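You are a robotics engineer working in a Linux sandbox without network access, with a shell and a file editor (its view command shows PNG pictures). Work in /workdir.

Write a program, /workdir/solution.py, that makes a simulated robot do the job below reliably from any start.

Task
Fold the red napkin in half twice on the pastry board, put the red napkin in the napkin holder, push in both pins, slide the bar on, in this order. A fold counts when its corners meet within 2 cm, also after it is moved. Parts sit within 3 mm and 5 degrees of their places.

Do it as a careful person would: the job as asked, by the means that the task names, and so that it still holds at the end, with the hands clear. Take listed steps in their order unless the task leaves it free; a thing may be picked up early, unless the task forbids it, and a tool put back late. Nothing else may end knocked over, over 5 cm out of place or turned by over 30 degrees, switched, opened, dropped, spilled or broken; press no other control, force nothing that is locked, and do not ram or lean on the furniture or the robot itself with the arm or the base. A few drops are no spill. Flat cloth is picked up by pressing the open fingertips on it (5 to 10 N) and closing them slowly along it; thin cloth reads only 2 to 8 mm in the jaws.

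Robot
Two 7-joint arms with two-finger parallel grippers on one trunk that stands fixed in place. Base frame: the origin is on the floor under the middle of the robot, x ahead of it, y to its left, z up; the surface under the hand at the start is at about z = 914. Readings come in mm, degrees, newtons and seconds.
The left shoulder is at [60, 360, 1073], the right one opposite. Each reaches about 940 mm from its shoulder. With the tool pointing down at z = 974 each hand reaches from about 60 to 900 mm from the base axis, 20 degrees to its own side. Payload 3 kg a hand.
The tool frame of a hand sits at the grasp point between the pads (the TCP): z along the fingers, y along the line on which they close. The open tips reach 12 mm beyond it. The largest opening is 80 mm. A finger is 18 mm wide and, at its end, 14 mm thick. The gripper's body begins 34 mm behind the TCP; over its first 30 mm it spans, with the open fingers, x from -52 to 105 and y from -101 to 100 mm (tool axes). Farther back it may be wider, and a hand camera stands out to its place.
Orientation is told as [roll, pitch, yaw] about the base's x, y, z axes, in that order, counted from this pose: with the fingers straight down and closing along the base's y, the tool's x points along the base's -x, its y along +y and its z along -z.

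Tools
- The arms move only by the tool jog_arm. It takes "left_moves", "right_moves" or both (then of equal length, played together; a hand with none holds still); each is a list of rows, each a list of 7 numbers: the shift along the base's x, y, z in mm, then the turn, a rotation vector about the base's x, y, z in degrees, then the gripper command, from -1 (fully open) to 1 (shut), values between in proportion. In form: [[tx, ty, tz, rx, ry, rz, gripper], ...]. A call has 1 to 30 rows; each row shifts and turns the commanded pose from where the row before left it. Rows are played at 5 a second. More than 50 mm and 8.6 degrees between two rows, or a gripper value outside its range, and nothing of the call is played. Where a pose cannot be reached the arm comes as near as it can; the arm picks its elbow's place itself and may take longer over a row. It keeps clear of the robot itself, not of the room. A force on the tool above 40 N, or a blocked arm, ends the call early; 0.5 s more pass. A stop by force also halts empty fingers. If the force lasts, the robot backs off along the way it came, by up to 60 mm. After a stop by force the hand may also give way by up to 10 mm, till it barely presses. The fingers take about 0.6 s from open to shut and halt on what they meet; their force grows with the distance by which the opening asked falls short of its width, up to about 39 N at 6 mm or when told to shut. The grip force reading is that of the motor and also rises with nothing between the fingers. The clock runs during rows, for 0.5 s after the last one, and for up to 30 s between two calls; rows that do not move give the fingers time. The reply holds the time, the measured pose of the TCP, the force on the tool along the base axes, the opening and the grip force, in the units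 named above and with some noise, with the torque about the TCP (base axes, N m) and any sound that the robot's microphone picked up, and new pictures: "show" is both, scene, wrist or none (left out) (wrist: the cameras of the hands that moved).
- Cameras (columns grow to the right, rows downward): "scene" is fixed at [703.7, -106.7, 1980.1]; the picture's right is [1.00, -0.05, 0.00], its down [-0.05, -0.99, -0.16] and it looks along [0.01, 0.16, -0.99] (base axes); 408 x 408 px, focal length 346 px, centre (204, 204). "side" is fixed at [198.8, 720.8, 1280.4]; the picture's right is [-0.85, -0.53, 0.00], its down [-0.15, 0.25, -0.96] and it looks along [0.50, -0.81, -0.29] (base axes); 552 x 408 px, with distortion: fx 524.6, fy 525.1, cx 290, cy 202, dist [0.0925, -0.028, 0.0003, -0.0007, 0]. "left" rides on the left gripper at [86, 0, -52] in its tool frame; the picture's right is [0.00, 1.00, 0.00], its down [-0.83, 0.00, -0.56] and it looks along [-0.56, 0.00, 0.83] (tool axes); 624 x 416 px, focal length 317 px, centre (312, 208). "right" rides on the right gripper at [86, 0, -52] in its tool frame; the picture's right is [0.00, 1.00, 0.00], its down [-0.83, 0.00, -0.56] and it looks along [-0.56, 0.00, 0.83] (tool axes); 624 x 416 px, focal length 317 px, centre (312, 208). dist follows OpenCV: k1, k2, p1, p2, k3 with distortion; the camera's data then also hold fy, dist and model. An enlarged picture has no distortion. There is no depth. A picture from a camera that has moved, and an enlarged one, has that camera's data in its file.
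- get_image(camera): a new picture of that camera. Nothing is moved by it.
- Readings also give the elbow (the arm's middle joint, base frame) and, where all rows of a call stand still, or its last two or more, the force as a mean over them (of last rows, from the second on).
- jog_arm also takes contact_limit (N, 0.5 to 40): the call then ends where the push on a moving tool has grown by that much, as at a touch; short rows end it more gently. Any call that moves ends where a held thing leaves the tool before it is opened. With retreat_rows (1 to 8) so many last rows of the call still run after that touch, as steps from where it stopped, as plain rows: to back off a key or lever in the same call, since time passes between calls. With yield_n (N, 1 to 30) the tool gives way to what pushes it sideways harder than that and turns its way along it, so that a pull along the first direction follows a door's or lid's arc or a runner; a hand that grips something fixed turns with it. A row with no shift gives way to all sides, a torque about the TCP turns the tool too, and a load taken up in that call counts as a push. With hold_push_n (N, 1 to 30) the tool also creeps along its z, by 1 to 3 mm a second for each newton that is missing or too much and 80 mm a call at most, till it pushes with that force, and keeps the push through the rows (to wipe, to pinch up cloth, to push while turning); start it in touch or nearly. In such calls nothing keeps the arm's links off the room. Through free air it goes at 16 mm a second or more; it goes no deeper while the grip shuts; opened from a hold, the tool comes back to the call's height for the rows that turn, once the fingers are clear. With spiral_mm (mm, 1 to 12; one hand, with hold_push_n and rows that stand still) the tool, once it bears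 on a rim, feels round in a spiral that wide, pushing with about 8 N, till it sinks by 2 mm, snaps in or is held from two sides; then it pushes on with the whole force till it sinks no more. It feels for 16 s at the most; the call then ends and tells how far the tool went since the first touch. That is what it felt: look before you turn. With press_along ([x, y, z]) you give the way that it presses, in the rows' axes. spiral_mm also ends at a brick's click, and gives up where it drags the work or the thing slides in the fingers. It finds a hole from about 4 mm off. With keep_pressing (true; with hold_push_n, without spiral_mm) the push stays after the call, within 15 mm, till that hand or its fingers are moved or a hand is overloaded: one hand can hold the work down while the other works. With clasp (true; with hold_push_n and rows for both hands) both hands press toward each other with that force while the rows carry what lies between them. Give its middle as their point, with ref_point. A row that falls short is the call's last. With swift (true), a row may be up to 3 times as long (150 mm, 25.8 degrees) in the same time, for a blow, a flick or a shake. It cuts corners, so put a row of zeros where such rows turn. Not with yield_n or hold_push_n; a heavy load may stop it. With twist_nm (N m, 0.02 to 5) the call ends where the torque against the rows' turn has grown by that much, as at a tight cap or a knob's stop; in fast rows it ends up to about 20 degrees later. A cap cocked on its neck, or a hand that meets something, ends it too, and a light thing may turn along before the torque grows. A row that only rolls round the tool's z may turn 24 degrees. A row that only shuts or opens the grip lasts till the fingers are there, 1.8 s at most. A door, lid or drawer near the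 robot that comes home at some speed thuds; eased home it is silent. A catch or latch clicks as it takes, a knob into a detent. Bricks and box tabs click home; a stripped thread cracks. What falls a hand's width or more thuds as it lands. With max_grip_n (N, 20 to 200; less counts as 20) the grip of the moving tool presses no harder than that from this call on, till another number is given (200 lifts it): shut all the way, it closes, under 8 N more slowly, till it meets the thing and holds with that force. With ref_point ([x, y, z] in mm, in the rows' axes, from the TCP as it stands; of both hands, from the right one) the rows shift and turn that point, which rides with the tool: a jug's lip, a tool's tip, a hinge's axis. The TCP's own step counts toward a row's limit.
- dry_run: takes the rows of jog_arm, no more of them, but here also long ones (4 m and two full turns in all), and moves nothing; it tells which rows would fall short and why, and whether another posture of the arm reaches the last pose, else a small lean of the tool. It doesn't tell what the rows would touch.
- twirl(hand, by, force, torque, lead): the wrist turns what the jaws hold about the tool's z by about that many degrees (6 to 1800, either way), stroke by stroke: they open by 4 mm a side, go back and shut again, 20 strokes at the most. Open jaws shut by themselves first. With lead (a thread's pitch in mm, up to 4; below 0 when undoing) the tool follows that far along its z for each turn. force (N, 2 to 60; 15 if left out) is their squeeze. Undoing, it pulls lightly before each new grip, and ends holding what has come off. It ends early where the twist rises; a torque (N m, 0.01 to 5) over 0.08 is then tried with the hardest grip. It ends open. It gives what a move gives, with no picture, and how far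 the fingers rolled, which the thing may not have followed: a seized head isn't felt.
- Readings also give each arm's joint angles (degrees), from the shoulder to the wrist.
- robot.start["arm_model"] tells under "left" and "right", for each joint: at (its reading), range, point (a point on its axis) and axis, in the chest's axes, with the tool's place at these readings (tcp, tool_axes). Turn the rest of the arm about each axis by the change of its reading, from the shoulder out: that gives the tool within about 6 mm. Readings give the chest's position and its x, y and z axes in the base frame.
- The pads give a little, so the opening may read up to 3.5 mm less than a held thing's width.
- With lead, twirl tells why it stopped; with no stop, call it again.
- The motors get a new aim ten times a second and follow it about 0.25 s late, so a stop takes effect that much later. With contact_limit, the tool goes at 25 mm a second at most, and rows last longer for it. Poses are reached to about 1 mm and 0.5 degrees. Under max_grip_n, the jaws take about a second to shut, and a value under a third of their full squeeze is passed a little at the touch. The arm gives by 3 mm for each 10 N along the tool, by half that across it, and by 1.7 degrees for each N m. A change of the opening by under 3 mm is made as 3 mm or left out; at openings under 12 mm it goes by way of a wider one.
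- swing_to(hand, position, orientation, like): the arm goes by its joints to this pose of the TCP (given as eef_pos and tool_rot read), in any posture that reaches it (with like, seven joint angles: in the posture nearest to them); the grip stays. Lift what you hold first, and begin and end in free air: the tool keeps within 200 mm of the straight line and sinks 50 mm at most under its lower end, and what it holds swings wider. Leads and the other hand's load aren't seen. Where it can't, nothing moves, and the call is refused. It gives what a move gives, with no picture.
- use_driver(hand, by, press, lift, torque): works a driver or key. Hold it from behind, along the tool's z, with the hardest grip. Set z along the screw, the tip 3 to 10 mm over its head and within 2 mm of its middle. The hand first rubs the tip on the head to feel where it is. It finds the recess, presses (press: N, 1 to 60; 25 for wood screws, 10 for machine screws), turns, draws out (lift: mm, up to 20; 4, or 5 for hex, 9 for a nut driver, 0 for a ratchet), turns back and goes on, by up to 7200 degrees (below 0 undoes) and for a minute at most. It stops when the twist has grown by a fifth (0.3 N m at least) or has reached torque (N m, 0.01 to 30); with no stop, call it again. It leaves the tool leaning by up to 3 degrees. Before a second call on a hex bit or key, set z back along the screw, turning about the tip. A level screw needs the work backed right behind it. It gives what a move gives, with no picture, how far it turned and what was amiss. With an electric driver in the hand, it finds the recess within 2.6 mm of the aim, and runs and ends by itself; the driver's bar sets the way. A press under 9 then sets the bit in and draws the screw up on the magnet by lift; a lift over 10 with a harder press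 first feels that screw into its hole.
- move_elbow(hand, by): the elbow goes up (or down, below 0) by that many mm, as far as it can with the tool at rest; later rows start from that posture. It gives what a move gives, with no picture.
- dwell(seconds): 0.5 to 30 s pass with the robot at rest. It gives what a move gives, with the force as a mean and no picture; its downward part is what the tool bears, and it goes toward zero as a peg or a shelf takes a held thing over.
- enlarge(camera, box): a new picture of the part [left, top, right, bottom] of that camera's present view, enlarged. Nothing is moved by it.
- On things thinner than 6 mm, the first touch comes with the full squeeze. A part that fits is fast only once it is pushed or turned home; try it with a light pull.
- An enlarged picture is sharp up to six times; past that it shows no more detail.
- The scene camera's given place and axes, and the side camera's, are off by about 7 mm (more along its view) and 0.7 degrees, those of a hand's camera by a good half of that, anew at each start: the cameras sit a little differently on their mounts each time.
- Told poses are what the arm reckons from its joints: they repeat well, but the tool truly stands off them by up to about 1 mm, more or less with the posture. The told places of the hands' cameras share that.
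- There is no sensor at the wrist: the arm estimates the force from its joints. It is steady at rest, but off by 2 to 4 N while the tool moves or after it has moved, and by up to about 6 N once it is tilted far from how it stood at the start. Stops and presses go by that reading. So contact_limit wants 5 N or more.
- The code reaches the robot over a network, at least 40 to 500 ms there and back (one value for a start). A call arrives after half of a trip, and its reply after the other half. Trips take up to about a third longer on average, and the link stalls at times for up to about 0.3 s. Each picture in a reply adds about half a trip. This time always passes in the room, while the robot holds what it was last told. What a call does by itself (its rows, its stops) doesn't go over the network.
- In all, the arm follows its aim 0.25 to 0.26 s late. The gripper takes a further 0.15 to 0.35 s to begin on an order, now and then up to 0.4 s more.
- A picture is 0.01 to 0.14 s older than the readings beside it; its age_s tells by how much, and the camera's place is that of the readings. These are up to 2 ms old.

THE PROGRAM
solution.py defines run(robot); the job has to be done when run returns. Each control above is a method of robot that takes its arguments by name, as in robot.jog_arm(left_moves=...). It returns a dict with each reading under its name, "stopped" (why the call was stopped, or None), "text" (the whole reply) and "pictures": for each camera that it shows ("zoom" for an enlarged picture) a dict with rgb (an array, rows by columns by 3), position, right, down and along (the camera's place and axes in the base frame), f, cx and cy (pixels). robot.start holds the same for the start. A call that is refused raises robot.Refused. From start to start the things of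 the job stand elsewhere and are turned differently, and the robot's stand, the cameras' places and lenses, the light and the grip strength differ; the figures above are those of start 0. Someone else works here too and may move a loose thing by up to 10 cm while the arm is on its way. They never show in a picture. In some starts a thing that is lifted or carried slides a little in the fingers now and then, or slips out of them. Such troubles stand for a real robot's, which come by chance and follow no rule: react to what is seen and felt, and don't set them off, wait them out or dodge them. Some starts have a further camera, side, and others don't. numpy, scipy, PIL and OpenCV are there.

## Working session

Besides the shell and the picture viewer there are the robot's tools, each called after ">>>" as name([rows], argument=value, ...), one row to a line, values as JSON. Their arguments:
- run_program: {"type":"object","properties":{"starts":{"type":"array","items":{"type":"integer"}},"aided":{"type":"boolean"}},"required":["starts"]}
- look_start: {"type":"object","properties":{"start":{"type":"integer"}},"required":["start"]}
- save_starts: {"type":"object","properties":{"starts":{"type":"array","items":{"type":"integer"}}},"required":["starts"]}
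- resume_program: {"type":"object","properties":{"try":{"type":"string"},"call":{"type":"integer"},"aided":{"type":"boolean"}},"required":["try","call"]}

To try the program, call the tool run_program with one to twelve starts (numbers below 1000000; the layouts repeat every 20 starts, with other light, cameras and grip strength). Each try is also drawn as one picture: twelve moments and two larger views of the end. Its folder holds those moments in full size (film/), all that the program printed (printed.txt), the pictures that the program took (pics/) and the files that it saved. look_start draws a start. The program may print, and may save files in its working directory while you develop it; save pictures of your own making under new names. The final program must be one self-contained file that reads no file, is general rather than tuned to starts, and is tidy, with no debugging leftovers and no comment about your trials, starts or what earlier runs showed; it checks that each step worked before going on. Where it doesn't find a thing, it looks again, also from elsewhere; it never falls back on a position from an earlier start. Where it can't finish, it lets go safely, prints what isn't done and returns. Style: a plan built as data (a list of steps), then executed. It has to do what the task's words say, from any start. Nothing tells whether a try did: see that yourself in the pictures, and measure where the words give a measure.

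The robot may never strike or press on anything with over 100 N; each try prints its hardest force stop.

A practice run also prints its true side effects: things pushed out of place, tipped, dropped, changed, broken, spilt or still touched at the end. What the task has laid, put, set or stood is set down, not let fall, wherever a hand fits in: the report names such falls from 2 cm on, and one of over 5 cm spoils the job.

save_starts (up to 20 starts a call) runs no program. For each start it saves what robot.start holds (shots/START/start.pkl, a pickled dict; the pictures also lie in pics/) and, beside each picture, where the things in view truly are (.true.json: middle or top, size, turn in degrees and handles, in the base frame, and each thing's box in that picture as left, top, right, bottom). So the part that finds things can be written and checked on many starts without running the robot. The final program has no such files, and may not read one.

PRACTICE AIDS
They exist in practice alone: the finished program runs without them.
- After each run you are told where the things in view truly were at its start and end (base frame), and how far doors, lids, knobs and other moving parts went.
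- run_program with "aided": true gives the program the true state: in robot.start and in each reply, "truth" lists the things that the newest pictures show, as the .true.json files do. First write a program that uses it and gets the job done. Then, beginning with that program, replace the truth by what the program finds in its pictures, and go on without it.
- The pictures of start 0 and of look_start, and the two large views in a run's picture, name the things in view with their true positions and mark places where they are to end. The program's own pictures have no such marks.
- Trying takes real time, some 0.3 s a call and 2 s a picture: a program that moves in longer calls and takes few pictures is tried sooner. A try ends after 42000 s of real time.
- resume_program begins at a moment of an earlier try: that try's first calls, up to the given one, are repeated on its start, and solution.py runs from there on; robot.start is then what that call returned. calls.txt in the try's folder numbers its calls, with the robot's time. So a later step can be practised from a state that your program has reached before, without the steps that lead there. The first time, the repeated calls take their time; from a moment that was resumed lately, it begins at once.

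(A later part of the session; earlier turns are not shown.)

```bash
cd /workdir && cat src/3_vision.py
```

```text
# ---------------------------------------------------------------- pictures

def tones(rgb):
    """Redness, yellowness and lightness of each pixel, as logarithms."""
    r, g, b = np.log(cv2.GaussianBlur(rgb.astype(np.float32), (0, 0), 0.8) + 4).transpose(2, 0, 1)
    return np.dstack([r - g, g - b, r])


def stone_tone(rgb):
    """The tones of the counter in a picture; all colours are judged against them."""
    t = tones(rgb).reshape(-1, 3)
    t = t[(t[:, 0] < 0.35) & (t[:, 1] > -0.05) & (t[:, 1] < 0.38) & (t[:, 2] > 3.9)]
    if len(t) < 1000:
        raise Failed("the counter is not in view")
    return np.median(t, 0)


class View:
    """A hand camera's picture, with the camera's place corrected for its mount."""

    def __init__(self, picture, pose, gap, mount=np.zeros(6), stone=np.zeros(3)):
        self.f = vec(picture["f"], picture.get("fy", picture["f"]))
        self.middle = vec(picture["cx"], picture["cy"]) - 0.5
        self.rgb = np.ascontiguousarray(picture["rgb"])
        if "dist" in picture:
            lens = np.vstack([np.c_[np.diag(self.f), self.middle], Z])
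            self.rgb = cv2.undistort(self.rgb, lens, vec(*picture["dist"]))
        self.told = (vec(*picture["position"]),
                     np.array([picture[k] for k in ("right", "down", "along")], float).T)
        self.set_mount(mount)
        self.tones = (tones(self.rgb) - stone).astype(np.float32)
        self.clear = np.ones(self.rgb.shape[:2], np.uint8)
        finger = [(-3, 14), (16, 14), (-3, -12), (5, -40), (36, -40)]
        for side in (-1, 1):
            body = np.array([(x, side * (gap / 2 + y), z) for y, z in finger for x in (-11, 11)])
            shape = self.pixel(pose[0] + body @ pose[1].T).astype(np.int32)
            cv2.fillConvexPoly(self.clear, cv2.convexHull(shape), 0)

    def set_mount(self, mount):
        eye, axes = self.told
        self.eye, self.axes = eye + axes @ mount[:3], axes @ turn(mount[3:])

    def pixel(self, points):
        d = (points - self.eye) @ self.axes
        return self.middle + self.f * d[..., :2] / np.maximum(d[..., 2:], 1)

    def point(self, pixels, z):
        d = (pixels - self.middle) / self.f @ self.axes[:, :2].T + self.axes[:, 2]
        return self.eye + d * (z - self.eye[2]) / d[..., 2:]

    def sample(self, points):
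        """The tones at a grid of points, and which of them the camera sees."""
        u, v = self.pixel(points).astype(np.float32).transpose(2, 0, 1)
        return (cv2.remap(self.tones, u, v, cv2.INTER_LINEAR, borderMode=cv2.BORDER_REPLICATE),
                cv2.remap(self.clear, u, v, cv2.INTER_NEAREST) > 0)


class Map:
    """A level rectangle as seen from straight above, each spot taken from the nearest view."""

    def __init__(self, views, area, cell=1.0):
        self.cell = cell
        along, across = np.meshgrid(np.arange(-area.length / 2, area.length / 2, cell),
                                    np.arange(-area.width / 2, area.width / 2, cell))
        self.points = area.point(along[..., None], across[..., None])
        merged = np.zeros(self.points.shape, np.float32)
        nearest = np.full(along.shape, np.inf)
        for view in views:
            colour, seen = view.sample(self.points)
            distance = np.where(seen, np.linalg.norm(self.points - view.eye, axis=2), np.inf)
            merged = np.where((distance < nearest)[..., None], colour, merged)
            nearest = np.minimum(distance, nearest)
        self.seen = np.isfinite(nearest)
        self.red, self.yellow, self.light = cv2.split(merged)


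def morph(mask, operation, size):
    disc = cv2.getStructuringElement(cv2.MORPH_ELLIPSE, (size, size))
    return cv2.morphologyEx(mask.astype(np.uint8), operation, disc) > 0


def patches(mask, least):
    """The connected parts of a mask with at least so many cells, largest first."""
    _, labels, stats, _ = cv2.connectedComponentsWithStats(mask.astype(np.uint8))
    sizes = stats[1:, cv2.CC_STAT_AREA]
    return [labels == k + 1 for k in np.argsort(-sizes)[:20] if sizes[k] >= least]


def peaks(score, least, count, apart=9):
    """Rows and columns of the highest local maxima."""
    top = (score >= cv2.dilate(score, np.ones((apart, apart)))) & (score > least)
    cells = np.argwhere(top)[np.argsort(-score[top])[:count]]
    return cells[:, 0], cells[:, 1]


def worktop(z):
    """The stretch of counter that the arms can work on."""
    return Rect(vec(765, 0, z), 0, 510, 1300)


def matching_pixels(a, b):
    """Pairs of pixels at which two views show the same speck on the counter."""
    half, search = 14, 16
    maps = [Map([view], worktop(COUNTER + 4)) for view in (a, b)]
    detail = [cv2.GaussianBlur(m.light - m.red, (0, 0), 1.2)
              - cv2.GaussianBlur(m.light - m.red, (0, 0), 7) for m in maps]
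    both = cv2.erode((maps[0].seen & maps[1].seen).astype(np.uint8), np.ones((41, 41)))
    wide = half + search
    both = np.pad(both[wide:-wide, wide:-wide], wide)
    specks = cv2.goodFeaturesToTrack(detail[0], 250, 0.002, 14, mask=both, blockSize=9)
    pairs = []
    for x, y in [] if specks is None else specks[:, 0].astype(int):
        score = cv2.matchTemplate(detail[1][y - wide:y + wide + 1, x - wide:x + wide + 1],
                                  detail[0][y - half:y + half + 1, x - half:x + half + 1],
                                  cv2.TM_CCOEFF_NORMED)
        j, i = np.unravel_index(score.argmax(), score.shape)
        if score[j, i] > 0.8 and 0 < i < 2 * search and 0 < j < 2 * search:
            fine = [(p - r) / (2 * (p - 2 * q + r) - 1e-9)
                    for p, q, r in (score[j, i - 1:i + 2], score[j - 1:j + 2, i])]
            spot = maps[0].points[y, x]
            pairs.append([a.pixel(spot), b.pixel(spot + at(vec(i, j) - search + fine, 0))])
    return np.reshape(pairs, (-1, 2, 2))


def triangulate(a, in_a, b, in_b):
    """Where two views' rays through pairs of pixels pass closest, and by how much they miss."""
    low, high = [(a.point(in_a, z) - b.point(in_b, z))[:, :2] for z in (COUNTER, COUNTER + 1)]
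    rate = high - low
    height = -(low * rate).sum(1, keepdims=True) / ((rate * rate).sum(1, keepdims=True) + 5e-4)
    return a.point(in_a, COUNTER + height), low + rate * height


def fit_mount(views):
    """The shift and turn of a camera on its mount that make its views agree."""
    pairs = [(a, b, matching_pixels(a, b)) for a, b in itertools.combinations(views, 2)]
    if sum(len(pixels) for _, _, pixels in pairs) < 40:
        raise Failed("the hand camera's views have too little in common")

    def misfit(mount):
        for view in views:
            view.set_mount(mount)
        errors = [0.3 * mount / vec(4, 4, 4, 0.4, 0.4, 0.4)]
        for a, b, pixels in pairs:
            points, miss = triangulate(a, pixels[:, 0], b, pixels[:, 1])
            errors += [miss.ravel(), 0.2 * np.tanh((points[:, 2] - COUNTER) / 3)]
        return np.concatenate(errors)

    return least_squares(misfit, np.zeros(6), loss="soft_l1", f_scale=0.4).x


# ---------------------------------------------------------------- finding things

def yellowish(top):
    """Wood and brass, as against cloth, steel and stone. Shade makes everything yellower."""
    return top.yellow > np.clip(0.14 - 0.14 * top.light, 0.07, 0.27)


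def red_checks(top):
    return morph(top.seen & (top.red - top.yellow > 0.45), cv2.MORPH_OPEN, 5)


def dyed_cloth(top):
    """The napkin's red and pink stripes, where they are lit well enough to tell from stone."""
    dyed = (top.red - 1.3 * top.yellow > 0.13) & (top.yellow < 0.07) & (top.light > -1.3)
    return morph(dyed & top.seen, cv2.MORPH_OPEN, 5) | red_checks(top)


def find_board(views):
    top = Map(views, worktop(BOARD_TOP))
    wood = top.seen & yellowish(top) & (top.yellow - top.red > 0.02) & (top.light > -0.9)
    wood = morph(wood, cv2.MORPH_OPEN, 7)
    for part in patches(morph(wood | dyed_cloth(top), cv2.MORPH_CLOSE, 5), 30000):
        if np.any(part & wood):
            board = bounding_rect(top.points[part & wood])
            if max(abs(board.length - BOARD_SIZE), abs(board.width - BOARD_SIZE)) < 16:
                return Rect(board.centre, board.yaw, BOARD_SIZE, BOARD_SIZE)
    raise Failed("the pastry board is not in full view")


def napkin_outline(views, board):
    """Points on the napkin's visible edge, as it lies on the board."""
    top = Map(views, Rect(board.point(0, 0, 2), board.yaw, BOARD_SIZE + 220, BOARD_SIZE + 220))
    checks = red_checks(top)
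    plain = (top.seen & ~yellowish(top) & (board.margin(top.points) > 6)
             & (cv2.distanceTransform(np.uint8(~checks), cv2.DIST_L2, 3) < 50))
    cloth = morph(morph(dyed_cloth(top) | plain, cv2.MORPH_CLOSE, 3), cv2.MORPH_OPEN, 3)
    parts = [part for part in patches(cloth, 2000) if np.count_nonzero(part & checks) > 400]
    if not parts:
        raise Failed("the napkin is not in view")
    contours, _ = cv2.findContours(np.uint8(parts[0]), cv2.RETR_EXTERNAL, cv2.CHAIN_APPROX_NONE)
    x, y = max(contours, key=len)[:, 0].T
    visible = morph(top.seen, cv2.MORPH_ERODE, 5)[y, x]
    if not visible.any():
        raise Failed("the napkin's edge is not in view")
    return top.points[y[visible], x[visible]]


def napkin_rect(outline, yaw):
    """The rectangle along whose sides most of an outline runs."""
    box = bounding_rect(outline, yaw)

    def rect(p):
        return Rect(box.point(p[0], p[1]), box.yaw + p[2], box.length + p[3], box.width + p[4])

    return rect(least_squares(lambda p: np.r_[rect(p).margin(outline), 0.1 * p], np.zeros(5),
                              loss="cauchy", f_scale=3).x)


def find_checks(views, near, yaw):
    """The field of red checks on the folded napkin. Its centre is their centre of area."""
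    top = Map(views, Rect(near, yaw, 440, 440))
    checks = morph(red_checks(top), cv2.MORPH_OPEN, 7)
    fields = patches(morph(checks, cv2.MORPH_DILATE, 37), 10000)
    if not fields:
        raise Failed("the napkin is not in view")
    points = top.points[checks & fields[0]]
    return bounding_rect(points, yaw)._replace(centre=points.mean(0))


def napkin_corner(outline, guess, out_a, out_b):
    """Where the two edges meet that face out_a and out_b, near a guess."""
    near = outline[np.linalg.norm((outline - guess)[:, :2], axis=1) < 50]
    if len(near) < 20:
        raise Failed("the napkin's corner is not where it was")
    tip = near[np.argmax(near @ (out_a + out_b))]
    if norm((tip - guess)[:2]) > 42:
        raise Failed("the napkin's corner is not where it was")
    near = outline[np.linalg.norm(outline - tip, axis=1) < 28] - tip
    return tip + sum(out * np.percentile(near @ out, 92) for out in (out_a, out_b))


def ring_kernel(cell, *bands):
    """A filter that adds up weighted means over (inner radius, outer radius, weight) bands."""
    n = math.ceil(max(band[1] for band in bands) / cell) + 1
    radius = np.hypot(*np.mgrid[-n:n + 1, -n:n + 1])
    kernel = np.zeros(radius.shape)
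    for inner, outer, weight in bands:
        band = np.clip(np.minimum(radius - inner / cell, outer / cell - radius) + 0.5, 0, 1)
        kernel += weight * band / band.sum()
    return kernel


def find_rings(views, area, cell):
    """Middles of the brass rings in an area, the clearest first."""
    top = Map(views, area, cell)
    brass = np.clip((top.yellow - top.red - 0.05) / 0.3, 0, 1) * top.seen
    score = cv2.filter2D(brass, -1, ring_kernel(cell, (5, 8, 1), (8, 11, -1)))
    score = cv2.GaussianBlur(score, (0, 0), 0.7 / cell)
    return top.points[peaks(score, 0.25, 12, round(24 / cell))]


def find_holder(views, area=worktop(HOLDER_TOP), cell=1.0):
    """The holder's floor, with u along the line through its two sockets."""
    for a, b in itertools.combinations(find_rings(views, area, cell), 2):
        if abs(norm(a - b) - PIN_SPACING) < 7:
            holder = Rect(at((a + b) / 2, HOLDER_FLOOR), wrap(heading(b - a), 180),
                          HOLDER_INSIDE, HOLDER_INSIDE)
            walls = [Map(views, Rect(p, holder.yaw, 10, 180), 2) for p in (a, b)]
            redness = [np.median(wall.red[wall.seen]) for wall in walls]
            if min(redness) > -0.05 and max(redness) > 0.12:    # glare may bleach one wall
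                return holder
    raise Failed("the napkin holder's sockets are not in view")


def brass_streaks(view):
    """The pixels of each patch of brass in a view."""
    red, yellow, light = cv2.split(view.tones)
    brass = (yellow - 0.5 * red > 0.42) & (light > -1.9) & (view.clear > 0)
    brass = morph(morph(brass, cv2.MORPH_CLOSE, 5), cv2.MORPH_OPEN, 3)
    return [np.argwhere(part)[:, ::-1].astype(float) for part in patches(brass, 60)]


def fit_silhouette(view, corners, count, contrast):
    """Fit a convex body to a picture. Gives its parameters and the mean contrast along its edge.

    corners(parameters) are the body's points; contrast compares the tones inside and outside.
    """
    image = cv2.GaussianBlur(view.tones, (0, 0), 0.8)

    def misfit(parameters):
        hull = cv2.convexHull(view.pixel(corners(parameters)).astype(np.float32))[:, 0]
        sides = np.roll(hull, -1, 0) - hull
        lengths = np.linalg.norm(sides, axis=1) + 1e-6
        ends = np.cumsum(lengths)
        way = (np.arange(400) + 0.5) / 400 * ends[-1]
        k = np.searchsorted(ends, way)
        edge = hull[k] + sides[k] * (1 - (ends[k] - way) / lengths[k])[:, None]
        out = sides[k][:, ::-1] * [1, -1] / lengths[k][:, None]
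        u, v = np.float32([edge - 2 * out, edge + 2 * out]).transpose(2, 0, 1)
        seen = cv2.remap(view.clear, u, v, cv2.INTER_NEAREST).all(0)
        return -float(np.mean(contrast(*cv2.remap(image, u, v, cv2.INTER_LINEAR)) * seen))

    simplex = np.vstack([np.zeros(count), np.eye(count)])
    best = minimize(misfit, simplex[0], method="Nelder-Mead",
                    options=dict(initial_simplex=simplex, xatol=0.03, fatol=1e-4))
    return best.x, -best.fun


def brass_contrast(inside, outside):
    return np.tanh((inside - outside) @ vec(-0.5, 1, 0) / 0.4)


def any_contrast(inside, outside):
    return np.tanh(np.linalg.norm((inside - outside) * vec(1.5, 1.5, 1), axis=-1) / 0.4)


def upright_pins(view, ground, height):
    """Feet of the pins that stand so high above a level."""
    rim = np.array([toward(a) for a in range(0, 360, 20)])
    body = np.vstack([rim * PIN_RADIUS, rim * PIN_RADIUS + Z * (height - 1),
                      rim * (PIN_RADIUS - 1) + Z * height])
    feet = []
    for pixels in brass_streaks(view):
        low, high = view.point(pixels, ground), view.point(pixels, ground + height)
        away = unit(at(low.mean(0) - view.eye, 0))
        by_foot = ((low - view.eye) @ away).min() + PIN_RADIUS
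        by_head = ((high - view.eye) @ away).max() - PIN_RADIUS
        guess = at(view.eye + away * by_head, ground)
        if abs(by_foot - by_head) < 10 and worktop(ground).margin(guess) > 0:
            p, contrast = fit_silhouette(view, lambda p: guess + at(p, 0) + body, 2, brass_contrast)
            if contrast > 0.3:
                feet.append(guess + at(p, 0))
    return feet


def streak_ends(pixels):
    middle = pixels.mean(0)
    spread, axes = np.linalg.eigh(np.cov(pixels.T))
    return middle + np.outer([-1, 1], axes[:, 1] * math.sqrt(3 * spread[1]))


def lying_pin(a, b):
    """The axis of a pin that lies on its side, from two views."""
    for in_a, in_b in itertools.product(*[map(streak_ends, brass_streaks(v)) for v in (a, b)]):
        for order in (1, -1):
            (p, q), miss = triangulate(a, in_a, b, in_b[::order])
            pin = Rect((p + q) / 2, wrap(heading(q - p), 180), PIN_LENGTH, 2 * PIN_RADIUS)
            if (np.abs(miss).max() < 4 and abs(norm((q - p)[:2]) - PIN_LENGTH) < 8
                    and abs(q[2] - p[2]) < 28 and COUNTER - 5 < pin.centre[2] < HOLDER_TOP + 10):
                return pin
    raise Failed("no pin lies in view")


def bar_likeness(view, face):
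    """How well a level rectangle passes for the bar's top: grey, smooth and sharply edged."""
    top = Map([view], face._replace(length=face.length + 15, width=face.width + 13))
    body = np.s_[11:-10, 30:-30]
    if top.seen[body].mean() < 0.7 or np.median(top.yellow[body] + 0.1 * top.light[body]) > 0.17:
        return 0.0
    image = np.dstack([top.red, top.yellow, top.light])
    across = np.linalg.norm(cv2.blur(image[2:] - image[:-2], (21, 1)), axis=2)[:, 15:-15]
    along = np.linalg.norm(np.mean(image[9:-8, 2:] - image[9:-8, :-2], 0), axis=1)
    edges = [np.median(across[2:10], 1).max(), np.median(across[-10:-2], 1).max(),
             along[2:11].max(), along[-11:-2].max()]
    grain = np.linalg.norm(np.diff(cv2.blur(image, (3, 3))[body][:, ::4], 2, axis=1), axis=2)
    return float(np.prod(edges) ** 0.25 / (np.median(grain) + 0.01))


def find_bar(view, levels, expected=None):
    """The bar's underside, about on one of the levels. Pairs of dark spots are tried as holes."""
    best, bar = 0.0, None
    for level in levels:
        top = Map([view], worktop(level + BAR_HEIGHT))
        darkness = cv2.filter2D(top.light, -1, ring_kernel(1, (0, 4.5, -1), (6, 9, 1)))
        darkness *= morph(top.seen, cv2.MORPH_ERODE, 11) & (cv2.blur(top.red, (15, 15)) < 0.2)
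        cells = peaks(darkness, 0.15, 100)
        holes = zip(top.points[cells], np.minimum(darkness[cells], 0.6) / 0.6)
        for (a, dark_a), (b, dark_b) in itertools.combinations(holes, 2):
            scale = norm(a - b) / PIN_SPACING
            if abs(scale - 1) < 0.04:
                face = Rect((a + b) / 2, wrap(heading(b - a), 180), BAR_LENGTH * scale, BAR_WIDTH)
                score = bar_likeness(view, face) * math.sqrt(dark_a * dark_b)
                middle = view.eye + (face.centre - view.eye) / scale - BAR_HEIGHT * Z
                if expected is not None and norm(middle - expected) < 15:
                    score *= 2
                if score > best:
                    best, bar = score, Rect(middle, face.yaw, BAR_LENGTH, BAR_WIDTH)
    if best < 4.5:
        raise Failed("the bar is not in view")
    return bar


def bar_on_board(view, expected):
    """The exact place of the bar, from the outline of its top against the wood."""
    rough = find_bar(view, [BOARD_TOP], expected)
    middle = view.point(view.pixel(rough.centre + BAR_HEIGHT * Z), BOARD_TOP + BAR_HEIGHT)

    def face(p):
        return rough._replace(centre=middle + at(p, 0), yaw=rough.yaw + p[2] / 2)

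    p, _ = fit_silhouette(view, lambda p: face(p).corners(), 3, any_contrast)
    return face(p)._replace(centre=at(face(p).centre, BOARD_TOP))
```

```bash
cd /workdir && cat src/5_parts.py src/6_plan.py; cat dev/vary0.py; cat dev/spy.py; cat build.py dev/ed.py
```

```text
# ---------------------------------------------------------------- the pins and the bar

CARRY = COUNTER + 34    # the height at which a part's underside clears what lies on the counter
PIN_HOLD = 45           # from a pin's foot to the TCP
BAR_HOLD = 15           # from the bar's underside to the TCP
PIN_SHOWING = PIN_LENGTH - SOCKET_DEPTH
LEFT_SPOTS = [(700, 350), (620, 450), (790, 430), (600, 290), (790, 250), (690, 530)]
OTHER_SPOTS = [(680, 120), (680, -80), (660, -260), (660, -420), (830, 60), (830, -200)]


def relay(job):
    """A spot on the board that both hands reach."""
    return job.board.point(70 - BOARD_SIZE / 2)


def socket(job, end):
    return at(job.holder.point(end * PIN_SPACING / 2), HOLDER_TOP)


def search(job, spots, z, finder):
    """Hold the nearer hand over one spot after another till finder(hand) gives something."""
    for spot in spots:
        hand, p = LEFT if spot[1] > 0 else RIGHT, at(spot, z)
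        job.arms.opening[hand] = 80
        with suppress(Failed):
            job.arms.move({hand: (p, reaching(hand, p + 40 * X, -90 * SIDE[hand])),
                           OTHER[hand]: aside(OTHER[hand])})
            return hand, finder(hand)
    raise Failed("the part is nowhere to be seen")


def nearest(points, p, within, name):
    best = min(points, key=lambda q: norm((q - p)[:2]), default=None)
    if best is None or norm((best - p)[:2]) > within:
        raise Failed(f"{name} is not where it should be")
    return best


def exact_socket(view, guess):
    return nearest(find_rings([view], Rect(guess, 0, 40, 40), 0.2), guess, 8, "the socket")


def lower(job, hand, z, limit=7, step=2):
    """Go down toward a height till something is met. Gives the height that is reached."""
    arms = job.arms
    arms.attempt({hand: (at(arms.aim[hand][0], z), None)}, step, contact_limit=limit)
    return arms.pos(hand)[2]


def check_width(job, hand, width):
    if not width - 3.5 < job.arms.gap(hand) < width + 2:
        raise Failed(f"the part is not in the {hand} hand")


def take(job, hand, width, z):
    """Shut the fingers on a part and lift it."""
    job.arms.jaws([hand], 0)
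    check_width(job, hand, width)
    job.arms.move({hand: (at(job.arms.aim[hand][0], z), None)}, step=12)


def let_go(job, hand, rise):
    job.arms.jaws([hand], max(32, job.arms.gap(hand) + 10))
    job.arms.shift({hand: rise * Z}, step=20)


def set_on_board(job, hand, hold):
    """Set down at the relay spot a part whose underside is so far below the TCP."""
    arms, spot, width = job.arms, relay(job), job.arms.gap(hand)
    arms.move({hand: (at(spot, arms.aim[hand][0][2]), tool(job.board.yaw - 90 * SIDE[hand]))}, 30)
    arms.move({hand: (spot + (hold + 9) * Z, None)}, step=15)
    check_width(job, hand, width)
    lower(job, hand, COUNTER + hold - 4, limit=8)
    let_go(job, hand, 45)


def grip_pin(job, hand, foot, height):
    """Home in on an upright pin, take it by its top and lift it clear."""
    arms, top = job.arms, foot[2] + height
    arms.opening[hand] = 32
    for _ in range(4):
        arms.move({hand: (at(foot, top + 32), tool(-90 * SIDE[hand]))})
        feet = upright_pins(job.view(hand), foot[2], height)
        guess, foot = foot, nearest(feet, foot, 150, "the pin")
        if norm(foot - guess) < 8:
            break
    arms.move({hand: (at(foot, top + 17), None)}, step=20)
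    arms.settle([hand])
    arms.move({hand: (at(foot, top - PIN_LENGTH + PIN_HOLD), None)}, step=15)
    take(job, hand, 2 * PIN_RADIUS, CARRY + PIN_HOLD)


def look_for_lying_pin(job, hand):
    views = []
    for by in (-35, 70):
        job.arms.shift({hand: by * X})
        views.append(job.view(hand))
    return lying_pin(*views)


def reach_down(job, hand, spot, axes, opening):
    """Bring the open fingertips down beside a lying pin. Tells whether they got low enough."""
    arms, drop = job.arms, tip_drop(axes, opening)
    arms.opening[hand] = opening
    arms.move({hand: (spot + 75 * Z, axes)})
    arms.move({hand: (spot + (drop + 26) * Z, None)}, step=20)
    arms.settle([hand])
    tips = lower(job, hand, spot[2] + drop - 14, step=3) - drop
    arms.move({hand: (arms.pos(hand) + 0.7 * Z, None)})
    return tips < spot[2] + 2


def bring_lying_pin(job, hand, pin):
    """Take a lying pin by its ends, beside whatever it has rolled against, to the board."""
    yaw = wrap(pin.yaw, 180) - 90 * SIDE[hand]
    for beside in (0, 7, -7):
        if reach_down(job, hand, pin.point(0, beside), reaching(hand, pin.centre, yaw), 68):
            take(job, hand, PIN_LENGTH, CARRY + TIP)
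            return set_on_board(job, hand, TIP)
    raise Failed("the fingers do not get down to the pin")


def stand_up_pin(job, hand, pin):
    """Take a lying pin by one end and swing the hand till the pin stands near the board's edge."""
    arms, side, lean = job.arms, SIDE[hand], 12
    yaw = wrap(pin.yaw + 110 * side, 180) - 110 * side
    if not reach_down(job, hand, pin.centre - 22 * toward(yaw), tool(yaw, lean), 28):
        raise Failed("the fingers do not get down to the pin")
    take(job, hand, 2 * PIN_RADIUS, BOARD_TOP + 30)
    spot = job.board.point(25 - BOARD_SIZE / 2, 40 * side)
    arms.move({hand: (spot + 30 * Z, tool(180, lean))})
    arms.move({hand: (spot + 58 * Z, tool(180, lean - 45))})
    arms.move({hand: (spot + 62 * Z, tool(180, lean - 90))})
    arms.settle([hand])
    lower(job, hand, BOARD_TOP + 38, limit=6, step=1)
    arms.jaws([hand], 32)
    arms.move({hand: (spot + vec(-25, 0, 56), spot + vec(-25, 0, 120), None)}, step=15)
    arms.move({hand: (spot + 130 * Z, tool(180))})
    arms.move({hand: (spot + 130 * Z, tool(-90 * side))})


def recover_pin(job):
    """Stand a pin that got away on the board again. Tells whether there was one."""
    for _ in range(3):
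        if any(upright_pins(view, BOARD_TOP, PIN_LENGTH) for view in look_at_board(job)):
            return True
        try:
            hand, pin = search(job, [job.stray, *OTHER_SPOTS, *LEFT_SPOTS], 1060,
                               partial(look_for_lying_pin, job))
        except Failed:
            return False
        job.stray = relay(job)
        if job.board.margin(pin.centre) > 35 and norm(pin.centre - job.stray) < 60:
            stand_up_pin(job, hand, pin)
        else:
            bring_lying_pin(job, hand, pin)
    return True


def fetch_pin(job):
    """The left hand draws a pin from the block and stands it on the board."""
    if job.stray is not None and recover_pin(job):
        return
    height = PIN_LENGTH - BLOCK_DEPTH
    hand, foot = search(job, LEFT_SPOTS, 1100, lambda h: nearest(
        upright_pins(job.view(h), BLOCK_TOP, height), relay(job), 800, "the pin"))
    grip_pin(job, hand, foot, height)
    set_on_board(job, hand, PIN_HOLD)


def insert_pin(job, end):
    """The right hand takes the pin from the board and feeds it into a socket."""
    arms, rim, goal = job.arms, HOLDER_TOP + PIN_HOLD, socket(job, end)
    arms.move({LEFT: aside(LEFT), RIGHT: (at(relay(job) - 100 * Y, 1040), tool(90))})
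    grip_pin(job, RIGHT, relay(job), PIN_LENGTH)
    for _ in range(3):
        arms.move({RIGHT: (at(goal, rim + 28), None)}, step=30)
        view, guess = job.view(RIGHT), goal
        rings = find_rings([view], Rect(guess, 0, 240, 240), 1.0)
        goal = exact_socket(view, nearest(rings, guess, 112, "the socket"))
        if norm(goal - guess) < 8:
            break
    arms.move({RIGHT: (at(goal, rim + 6), None)}, step=15)
    arms.settle([RIGHT])
    check_width(job, RIGHT, 2 * PIN_RADIUS)
    if lower(job, RIGHT, rim - SOCKET_DEPTH + 2) > rim - 5:
        arms.feel_in(RIGHT)
    if arms.pos(RIGHT)[2] > rim - 1.2:
        raise Failed("the pin does not enter its socket")
    let_go(job, RIGHT, 45)


def pin_stands(job, end):
    """Whether a pin stands in the near (-1) or the far socket."""
    feet = upright_pins(look_for_holder(job), HOLDER_TOP, PIN_SHOWING)
    return any(norm(foot - socket(job, end)) < 10 for foot in feet)


def push_pin_home(job, end):
    """Press on the pin's head with shut fingers; their height tells whether it is home."""
    arms, head = job.arms, socket(job, end) + PIN_SHOWING * Z
    arms.opening[RIGHT] = 0
    arms.move({RIGHT: (head + (TIP + 20) * Z, tool(90))})
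    proud = lower(job, RIGHT, head[2] + TIP - 12, limit=26, step=3) - TIP - head[2]
    arms.shift({RIGHT: 40 * Z})
    if not -5 < proud < 2:
        raise Failed(f"the pin's head is {proud:.0f} mm from its place")


def grip_bar(job, hand, bar, yaw):
    arms = job.arms
    arms.opening[hand] = 32
    arms.move({hand: (bar.centre + 60 * Z, tool(yaw))})
    arms.move({hand: (bar.centre + 38 * Z, None)})
    arms.settle([hand])
    z = bar.centre[2] + BAR_HOLD
    if lower(job, hand, z, limit=10, step=5) > z + 5:
        raise Failed("the fingers do not get round the bar")
    take(job, hand, BAR_WIDTH, max(CARRY + BAR_HOLD, z + 20))


def fetch_bar(job):
    """Lay the bar across the board."""
    arms, spots, levels = job.arms, LEFT_SPOTS, [COUNTER]
    if job.stray is not None:
        look_at_board(job)
        spots, levels = [job.stray, *OTHER_SPOTS, *spots], [COUNTER, BOARD_TOP, HOLDER_TOP]

    def close_look(hand):
        bar = find_bar(job.view(hand), levels)
        for _ in range(3):
            across = wrap(bar.yaw + 90 + 45 * SIDE[hand], 180) - 45 * SIDE[hand]
            p = bar.centre - 30 * toward(across) + 125 * Z
            arms.move({hand: (p, reaching(hand, p, across))})
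            guess, bar = bar, find_bar(job.view(hand), levels, bar.centre)
            if norm(bar.centre - guess.centre) < 15:
                return bar
        raise Failed("the bar is not where it seemed to be")

    hand, bar = search(job, spots, 1120, close_look)
    if norm(bar.centre - relay(job)) > 20 or abs(wrap(bar.yaw - 90, 180)) > 15:
        grip_bar(job, hand, bar, wrap(bar.yaw + 60 * SIDE[hand], 180) - 60 * SIDE[hand])
        set_on_board(job, hand, BAR_HOLD)


def slide_bar_on(job):
    """The right hand takes the bar from the board and lowers it over both pins.

    Bar and pins are each seen a quarter turn before the hand's pose at them, so that what is
    left of the camera's error cancels.
    """
    arms, spot, home = job.arms, relay(job), HOLDER_TOP + BAR_HOLD
    above = home + PIN_SHOWING + 10
    arms.opening[RIGHT] = 32
    arms.move({LEFT: aside(LEFT), RIGHT: (at(spot - 120 * Y, 1040), tool(50))})
    arms.move({RIGHT: (spot + vec(-35, 0, BAR_HEIGHT + 68), tool(0))})
    bar = bar_on_board(job.view(RIGHT), spot)
    grip_bar(job, RIGHT, bar, wrap(bar.yaw - 90, 180) + 90)
    arms.move({RIGHT: (at(bar.centre - 30 * Y, above), at(job.holder.point(0, -40), above),
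                       tool(job.holder.yaw + 90))}, step=30)
    view = job.view(RIGHT)
    job.holder = find_holder([view])
    near, far = [exact_socket(view, socket(job, end)) for end in (-1, 1)]
    arms.move({RIGHT: (at((near + far) / 2, above - 2), tool(heading(far - near) + 180))})
    arms.settle([RIGHT])
    check_width(job, RIGHT, BAR_WIDTH)
    if lower(job, RIGHT, home - 4, limit=9) > home + 4:
        arms.feel_in(RIGHT)
    if arms.pos(RIGHT)[2] > home + 12:
        raise Failed("the bar does not slide down the pins")
    let_go(job, RIGHT, 60)


def bar_is_on(job):
    job.arms.opening[RIGHT] = 80
    job.arms.move({RIGHT: (at(job.holder.point(0, -30), 1095), tool(90)), LEFT: aside(LEFT)})
    view = job.view(RIGHT)
    face = Rect(at(job.holder.centre, HOLDER_TOP + BAR_HEIGHT), job.holder.yaw, BAR_LENGTH,
                BAR_WIDTH)
    return bar_likeness(view, face) > 2


def stand_clear(job):
    job.arms.opening.update(dict.fromkeys(HANDS, 80))
    job.arms.move({h: aside(h) for h in HANDS})


# ---------------------------------------------------------------- the plan

class Step(NamedTuple):
    """Actions to run in turn, and again if one fails or the goal is not seen to be reached."""
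    name: str
    actions: list
    goal: Optional[Callable] = None
    tries: int = 3
    mend: list = []     # what is done before a further try


PLAN = [
    Step("calibrate the hand cameras", [calibrate]),
    Step("lay the napkin square on the board", [square_up], lies_square),
    Step("fold the napkin in half", [fold_once, smooth_corners],
         partial(measures, length=0.5, width=1), mend=[square_up]),
    Step("turn the napkin", [turn_strip], lies_lengthwise),
    Step("fold the napkin in half again", [fold_again, smooth_top],
         partial(measures, length=0.5, width=0.5), mend=[turn_strip]),
    Step("put the napkin in the holder", [survey, look_for_holder, carry_napkin]),
    Step("centre the napkin in the holder", [centre_napkin], centred_in_holder),
    Step("put in the far pin", [fetch_pin, partial(insert_pin, end=1)],
         partial(pin_stands, end=1), tries=6),
    Step("push the far pin home", [look_for_holder, partial(push_pin_home, end=1)]),
    Step("put in the near pin", [fetch_pin, partial(insert_pin, end=-1)],
         partial(pin_stands, end=-1), tries=6),
    Step("push the near pin home", [look_for_holder, partial(push_pin_home, end=-1)]),
    Step("slide the bar on", [fetch_bar, slide_bar_on], bar_is_on, tries=6),
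    Step("take the hands away", [stand_clear]),
]


def back_off(job):
    """Set down whatever is held, let go and raise the hands."""
    arms = job.arms
    for hand in HANDS:
        gap = arms.gap(hand)
        if arms.opening[hand] == 0:
            job.stray = arms.pos(hand)
        if arms.holds(hand) and gap > 6.5:
            hold = PIN_HOLD if gap < 12 else BAR_HOLD
            with suppress(Failed):
                arms.move({hand: (at(arms.pos(hand), HOLDER_TOP + 65), None)}, step=10)
                set_on_board(job, hand, hold)
            job.stray = arms.pos(hand)
        if arms.holds(hand):
            lower(job, hand, COUNTER + TIP, step=4)
        arms.jaws([hand], min(80, arms.gap(hand) + 30))
        arms.attempt({hand: (at(arms.pos(hand), max(arms.pos(hand)[2], 1040)), None)})


def carry_out(job, step):
    """Tells whether the step's goal was reached."""
    job.stray = None
    for job.attempt in range(step.tries + 1):
        try:
            if step.goal and step.goal(job):
                return True
            if job.attempt < step.tries:
                for action in (step.mend if job.attempt else []) + step.actions:
                    action(job)
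                if not step.goal:
                    return True
        except (Failed, job.robot.Refused) as trouble:
            print(f"{step.name}: {trouble}")
            back_off(job)
    return False


def run(robot):
    job = Job(robot)
    for number, step in enumerate(PLAN):
        if not carry_out(job, step):
            print("Not done:", "; ".join(left.name for left in PLAN[number:]))
            return
    print("Done.")
SHOTS=['fold_once','smooth_corners','turn_strip','fold_again','smooth_top','carry_napkin','centre_napkin']
PROBE=[]
TRACE=['fit_mount','find_board','napkin_rect','napkin_corner','find_holder','upright_pins','exact_socket','find_bar','bar_on_board','lying_pin','find_checks']
def VARY(key): pass


# ======== practice harness
import time, pickle, traceback, sys
np.set_printoptions(precision=1, suppress=True, linewidth=250)
_LOG = open("log.txt", "w")
def log(*a): print(*a, file=_LOG, flush=True)
def _s(v): return ','.join(f"{x:.1f}".rstrip('0').rstrip('.') for x in v)
def _r(r): return None if r is None else f"[{_s(r.centre[:2])} yaw {r.yaw:.1f} {r.length:.0f}x{r.width:.0f}]"
class Spy:
    def __init__(s, r):
        s.r = r; s.Refused = r.Refused; s.n = 0; s.tag = 'x'; s.seen = {}; s.start = r.start
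        if 'left_eef_pos' not in s.start: s.start = r.dwell(seconds=.5)
        s.cams = r.start.get('pictures', {}); s.note(r.start)
    def note(s, L):
        T = {}
        for t in L.get('truth') or []:
            n = t['name']
            if n == 'red napkin': T[n] = ' '.join(_s(c) for c in t['own_corners']) + f" top {t['top_z']} open {t['lies_open']}"; s.nap = t
            elif n in ('brass pin', 'weight bar', 'pin block', 'bottle stopper'): T[n] = T.get(n, '') + f"{_s(t['centre'])} y{t['yaw']} t{t['tilt']}; "
            elif n in ('pastry board', 'napkin holder') and 'top' in t: T[n] = f"{_s(t['top'])} y{t['yaw']}"
        for n, v in T.items():
            if s.seen.get(n) != v: log('      T', n, v)
        s.seen.update(T)
    def get_image(s, **k):
        s.n += 1; L = s.last = s.r.get_image(**k); s.note(L); return L
    def __getattr__(s, name):
        def call(**k):
            s.n += 1; t = time.time(); L = getattr(s.r, name)(**k)
            hs = [h for h in HANDS if h + '_moves' in k] or HANDS
            if 'left_eef_pos' in L:
                log(f"  #{s.n} t={L['t']:.1f}/{time.time()-t:.0f}", *[f"| {h[0]} {_s(L[h+'_eef_pos'])} r{_s(np.round(L[h+'_tool_rot']))} F{_s(L[h+'_contact_force'])} g{L[h+'_finger_gap']}" for h in hs], {a: b for a, b in k.items() if 'moves' not in a} or '', L['stopped'] or '')
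            for ln in L['text'].splitlines():
                if not ln.startswith(('t:', 'left_', 'right_', 'chest', 'left joints allow', 'right joints allow', 'stops so far', 'hardest press')): log('   >>', ln[:260])
            if s.tag in PROBE and hasattr(s, 'nap') and name == 'jog_arm' and (L['right_finger_gap'] < 20 or s.shut):
                s.get_image(camera='right'); O = np.array(s.nap['own_corners']); log('PROBE', L['right_finger_gap'], ' '.join(_s(c) for c in (O - O[2])))
            s.shut = L.get('right_finger_gap', 80) < 20
            return L
        return call
    def shot(s, name, job):
        cam = 'side' if 'side' in s.cams else 'scene'
        if cam not in s.cams: return s.get_image(camera='scene')
        p = s.cams[cam]; c = job.napkin.centre; e = max(job.napkin.length, job.napkin.width) / 2 + 25
        d = np.array([[c[0] + x, c[1] + y, z] for x in (-e, e) for y in (-e, e) for z in (920, 960)]) - p['position']; z = d @ p['along']
        uv = np.c_[p['cx'] + p['f'] * (d @ p['right']) / z, p['cy'] + p['f'] * (d @ p['down']) / z]; h, w = p['rgb'].shape[:2]
        box = [int(x) for x in (*np.clip(uv.min(0), 0, [w - 20, h - 20]), *np.clip(uv.max(0), 20, [w, h]))]
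        s.n += 1; L = s.r.enlarge(camera=cam, box=box); s.note(L)
        cv2.imwrite(f's_{name}.png', L['pictures']['zoom']['rgb'][:, :, ::-1])
_view = Job.view
def _v(job, hand):
    v = _view(job, hand); s = job.robot; name = f"v{s.n:03d}_{s.tag}_{hand[0]}"; log('    view', name)
    cv2.imwrite(name + '.png', v.rgb[:, :, ::-1])
    pickle.dump(dict(args=(s.last['pictures'][hand], job.arms.pose(hand), job.arms.gap(hand), job.mount[hand], job.stone[hand]), truth=s.last.get('truth'), board=job.board and tuple(job.board), holder=job.holder and tuple(job.holder)), open(name + '.pkl', 'wb'))
    return v
Job.view = _v
def _trace(name):
    f = globals()[name]
    def g(*a, **k):
        try: r = f(*a, **k)
        except Failed as e: log('    ?', name, 'FAILED', e); raise
        log('    =', name, _r(r) if isinstance(r, Rect) else np.round(r, 1).tolist() if r is not None else None); return r
    globals()[name] = g
for _n in TRACE: _trace(_n)
def _wrap(action):
    name = getattr(action, '__name__', None) or action.func.__name__
    def g(job):
        s = job.robot; s.tag = name; log('ACT', name); _save(job)
        try:
            r = action(job)
            if isinstance(r, (bool, np.bool_)): log('GOAL', name, r, _r(job.napkin))
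            return r
        except Exception as e: log('FAIL', name, repr(e), '' if isinstance(e, Failed) else traceback.format_exc()); raise
        finally:
            if name in SHOTS and job.napkin is not None and hasattr(s, 'nap'):
                s.shot(name, job); O = np.array(s.nap['own_corners'])
                D = np.linalg.norm(O[:, None] - O, axis=2)
                log('RES', name, f"03 {_s(O[0]-O[3])} 12 {_s(O[1]-O[2])}" if D.max() > 100 else f"spread {D.max():.0f} " + ' '.join(_s(c) for c in (O - O[2])))
    return g
_carry = carry_out
def _save(job):
    pickle.dump({k: (('R',) + tuple(v) if isinstance(v, Rect) else v) for k, v in vars(job).items() if k not in ('robot', 'arms', 'surveyed')}, open(f'state_{job.robot.n}.pkl', 'wb'))
def carry_out(job, step):
    log('STEP', step.name, 'call', job.robot.n)
    return _carry(job, step._replace(actions=[_wrap(a) for a in step.actions], mend=[_wrap(a) for a in step.mend], goal=step.goal and _wrap(step.goal)))
_run = run
def run(robot):
    global PLAN
    B = [t['top'] for t in robot.start.get('truth') or [] if t['name'] == 'pastry board' and 'top' in t]
    key = int(np.argmin(np.linalg.norm(np.array([(809,14),(807,-32),(792,6),(743,17),(716,43),(730,24),(807,-38),(784,-22),(794,11),(714,13),(730,17),(736,26),(786,19),(763,-20),(817,-31),(754,20),(787,7),(742,14),(775,18),(768,18)]) - B[0][:2], axis=1))) if B else 0
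    t0 = time.time(); VARY(key)
    if STATE:
        init = Job.__init__
        def again(job, r):
            init(job, r); vars(job).update({k: Rect(*v[1:]) if isinstance(v, tuple) and v[0] == 'R' else v for k, v in pickle.loads(STATE).items()})
        Job.__init__ = again
    PLAN = globals().get('TEST') or PLAN[FIRST:LAST]
    _run(Spy(robot)); log('END real', round(time.time() - t0))
"""build.py final | dev [first last [statefile]]"""
import sys,glob
src=''.join(open(f).read() for f in sorted(glob.glob('/workdir/src/[0-9]_*.py')))
a=sys.argv[1:]
if a[0]=='dev':
    st=open(a[3],'rb').read() if len(a)>3 else None
    src+=f"\n\nFIRST,LAST,STATE={a[1] if len(a)>1 else 0},{a[2] if len(a)>2 else 99},{st!r}\n"+open('/workdir/dev/vary.py').read()+open('/workdir/dev/spy.py').read()
compile(src,'solution.py','exec'); open('/workdir/solution.py','w').write(src); print(len(src.splitlines()),'lines')
def sub(p,a,b):
    s=open(p).read(); assert s.count(a)==1,(p,a,s.count(a)); open(p,'w').write(s.replace(a,b))
def cut(p,a,b,new):
    s=open(p).read(); i=s.index(a); j=s.index(b,i+1); open(p,'w').write(s[:i]+new+s[j:])
H,A,V,C,P,L,S=['/workdir/'+x for x in ('src/1_head.py','src/2_arms.py','src/3_vision.py','src/4_cloth.py','src/5_parts.py','src/6_plan.py','dev/spy.py')]
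```

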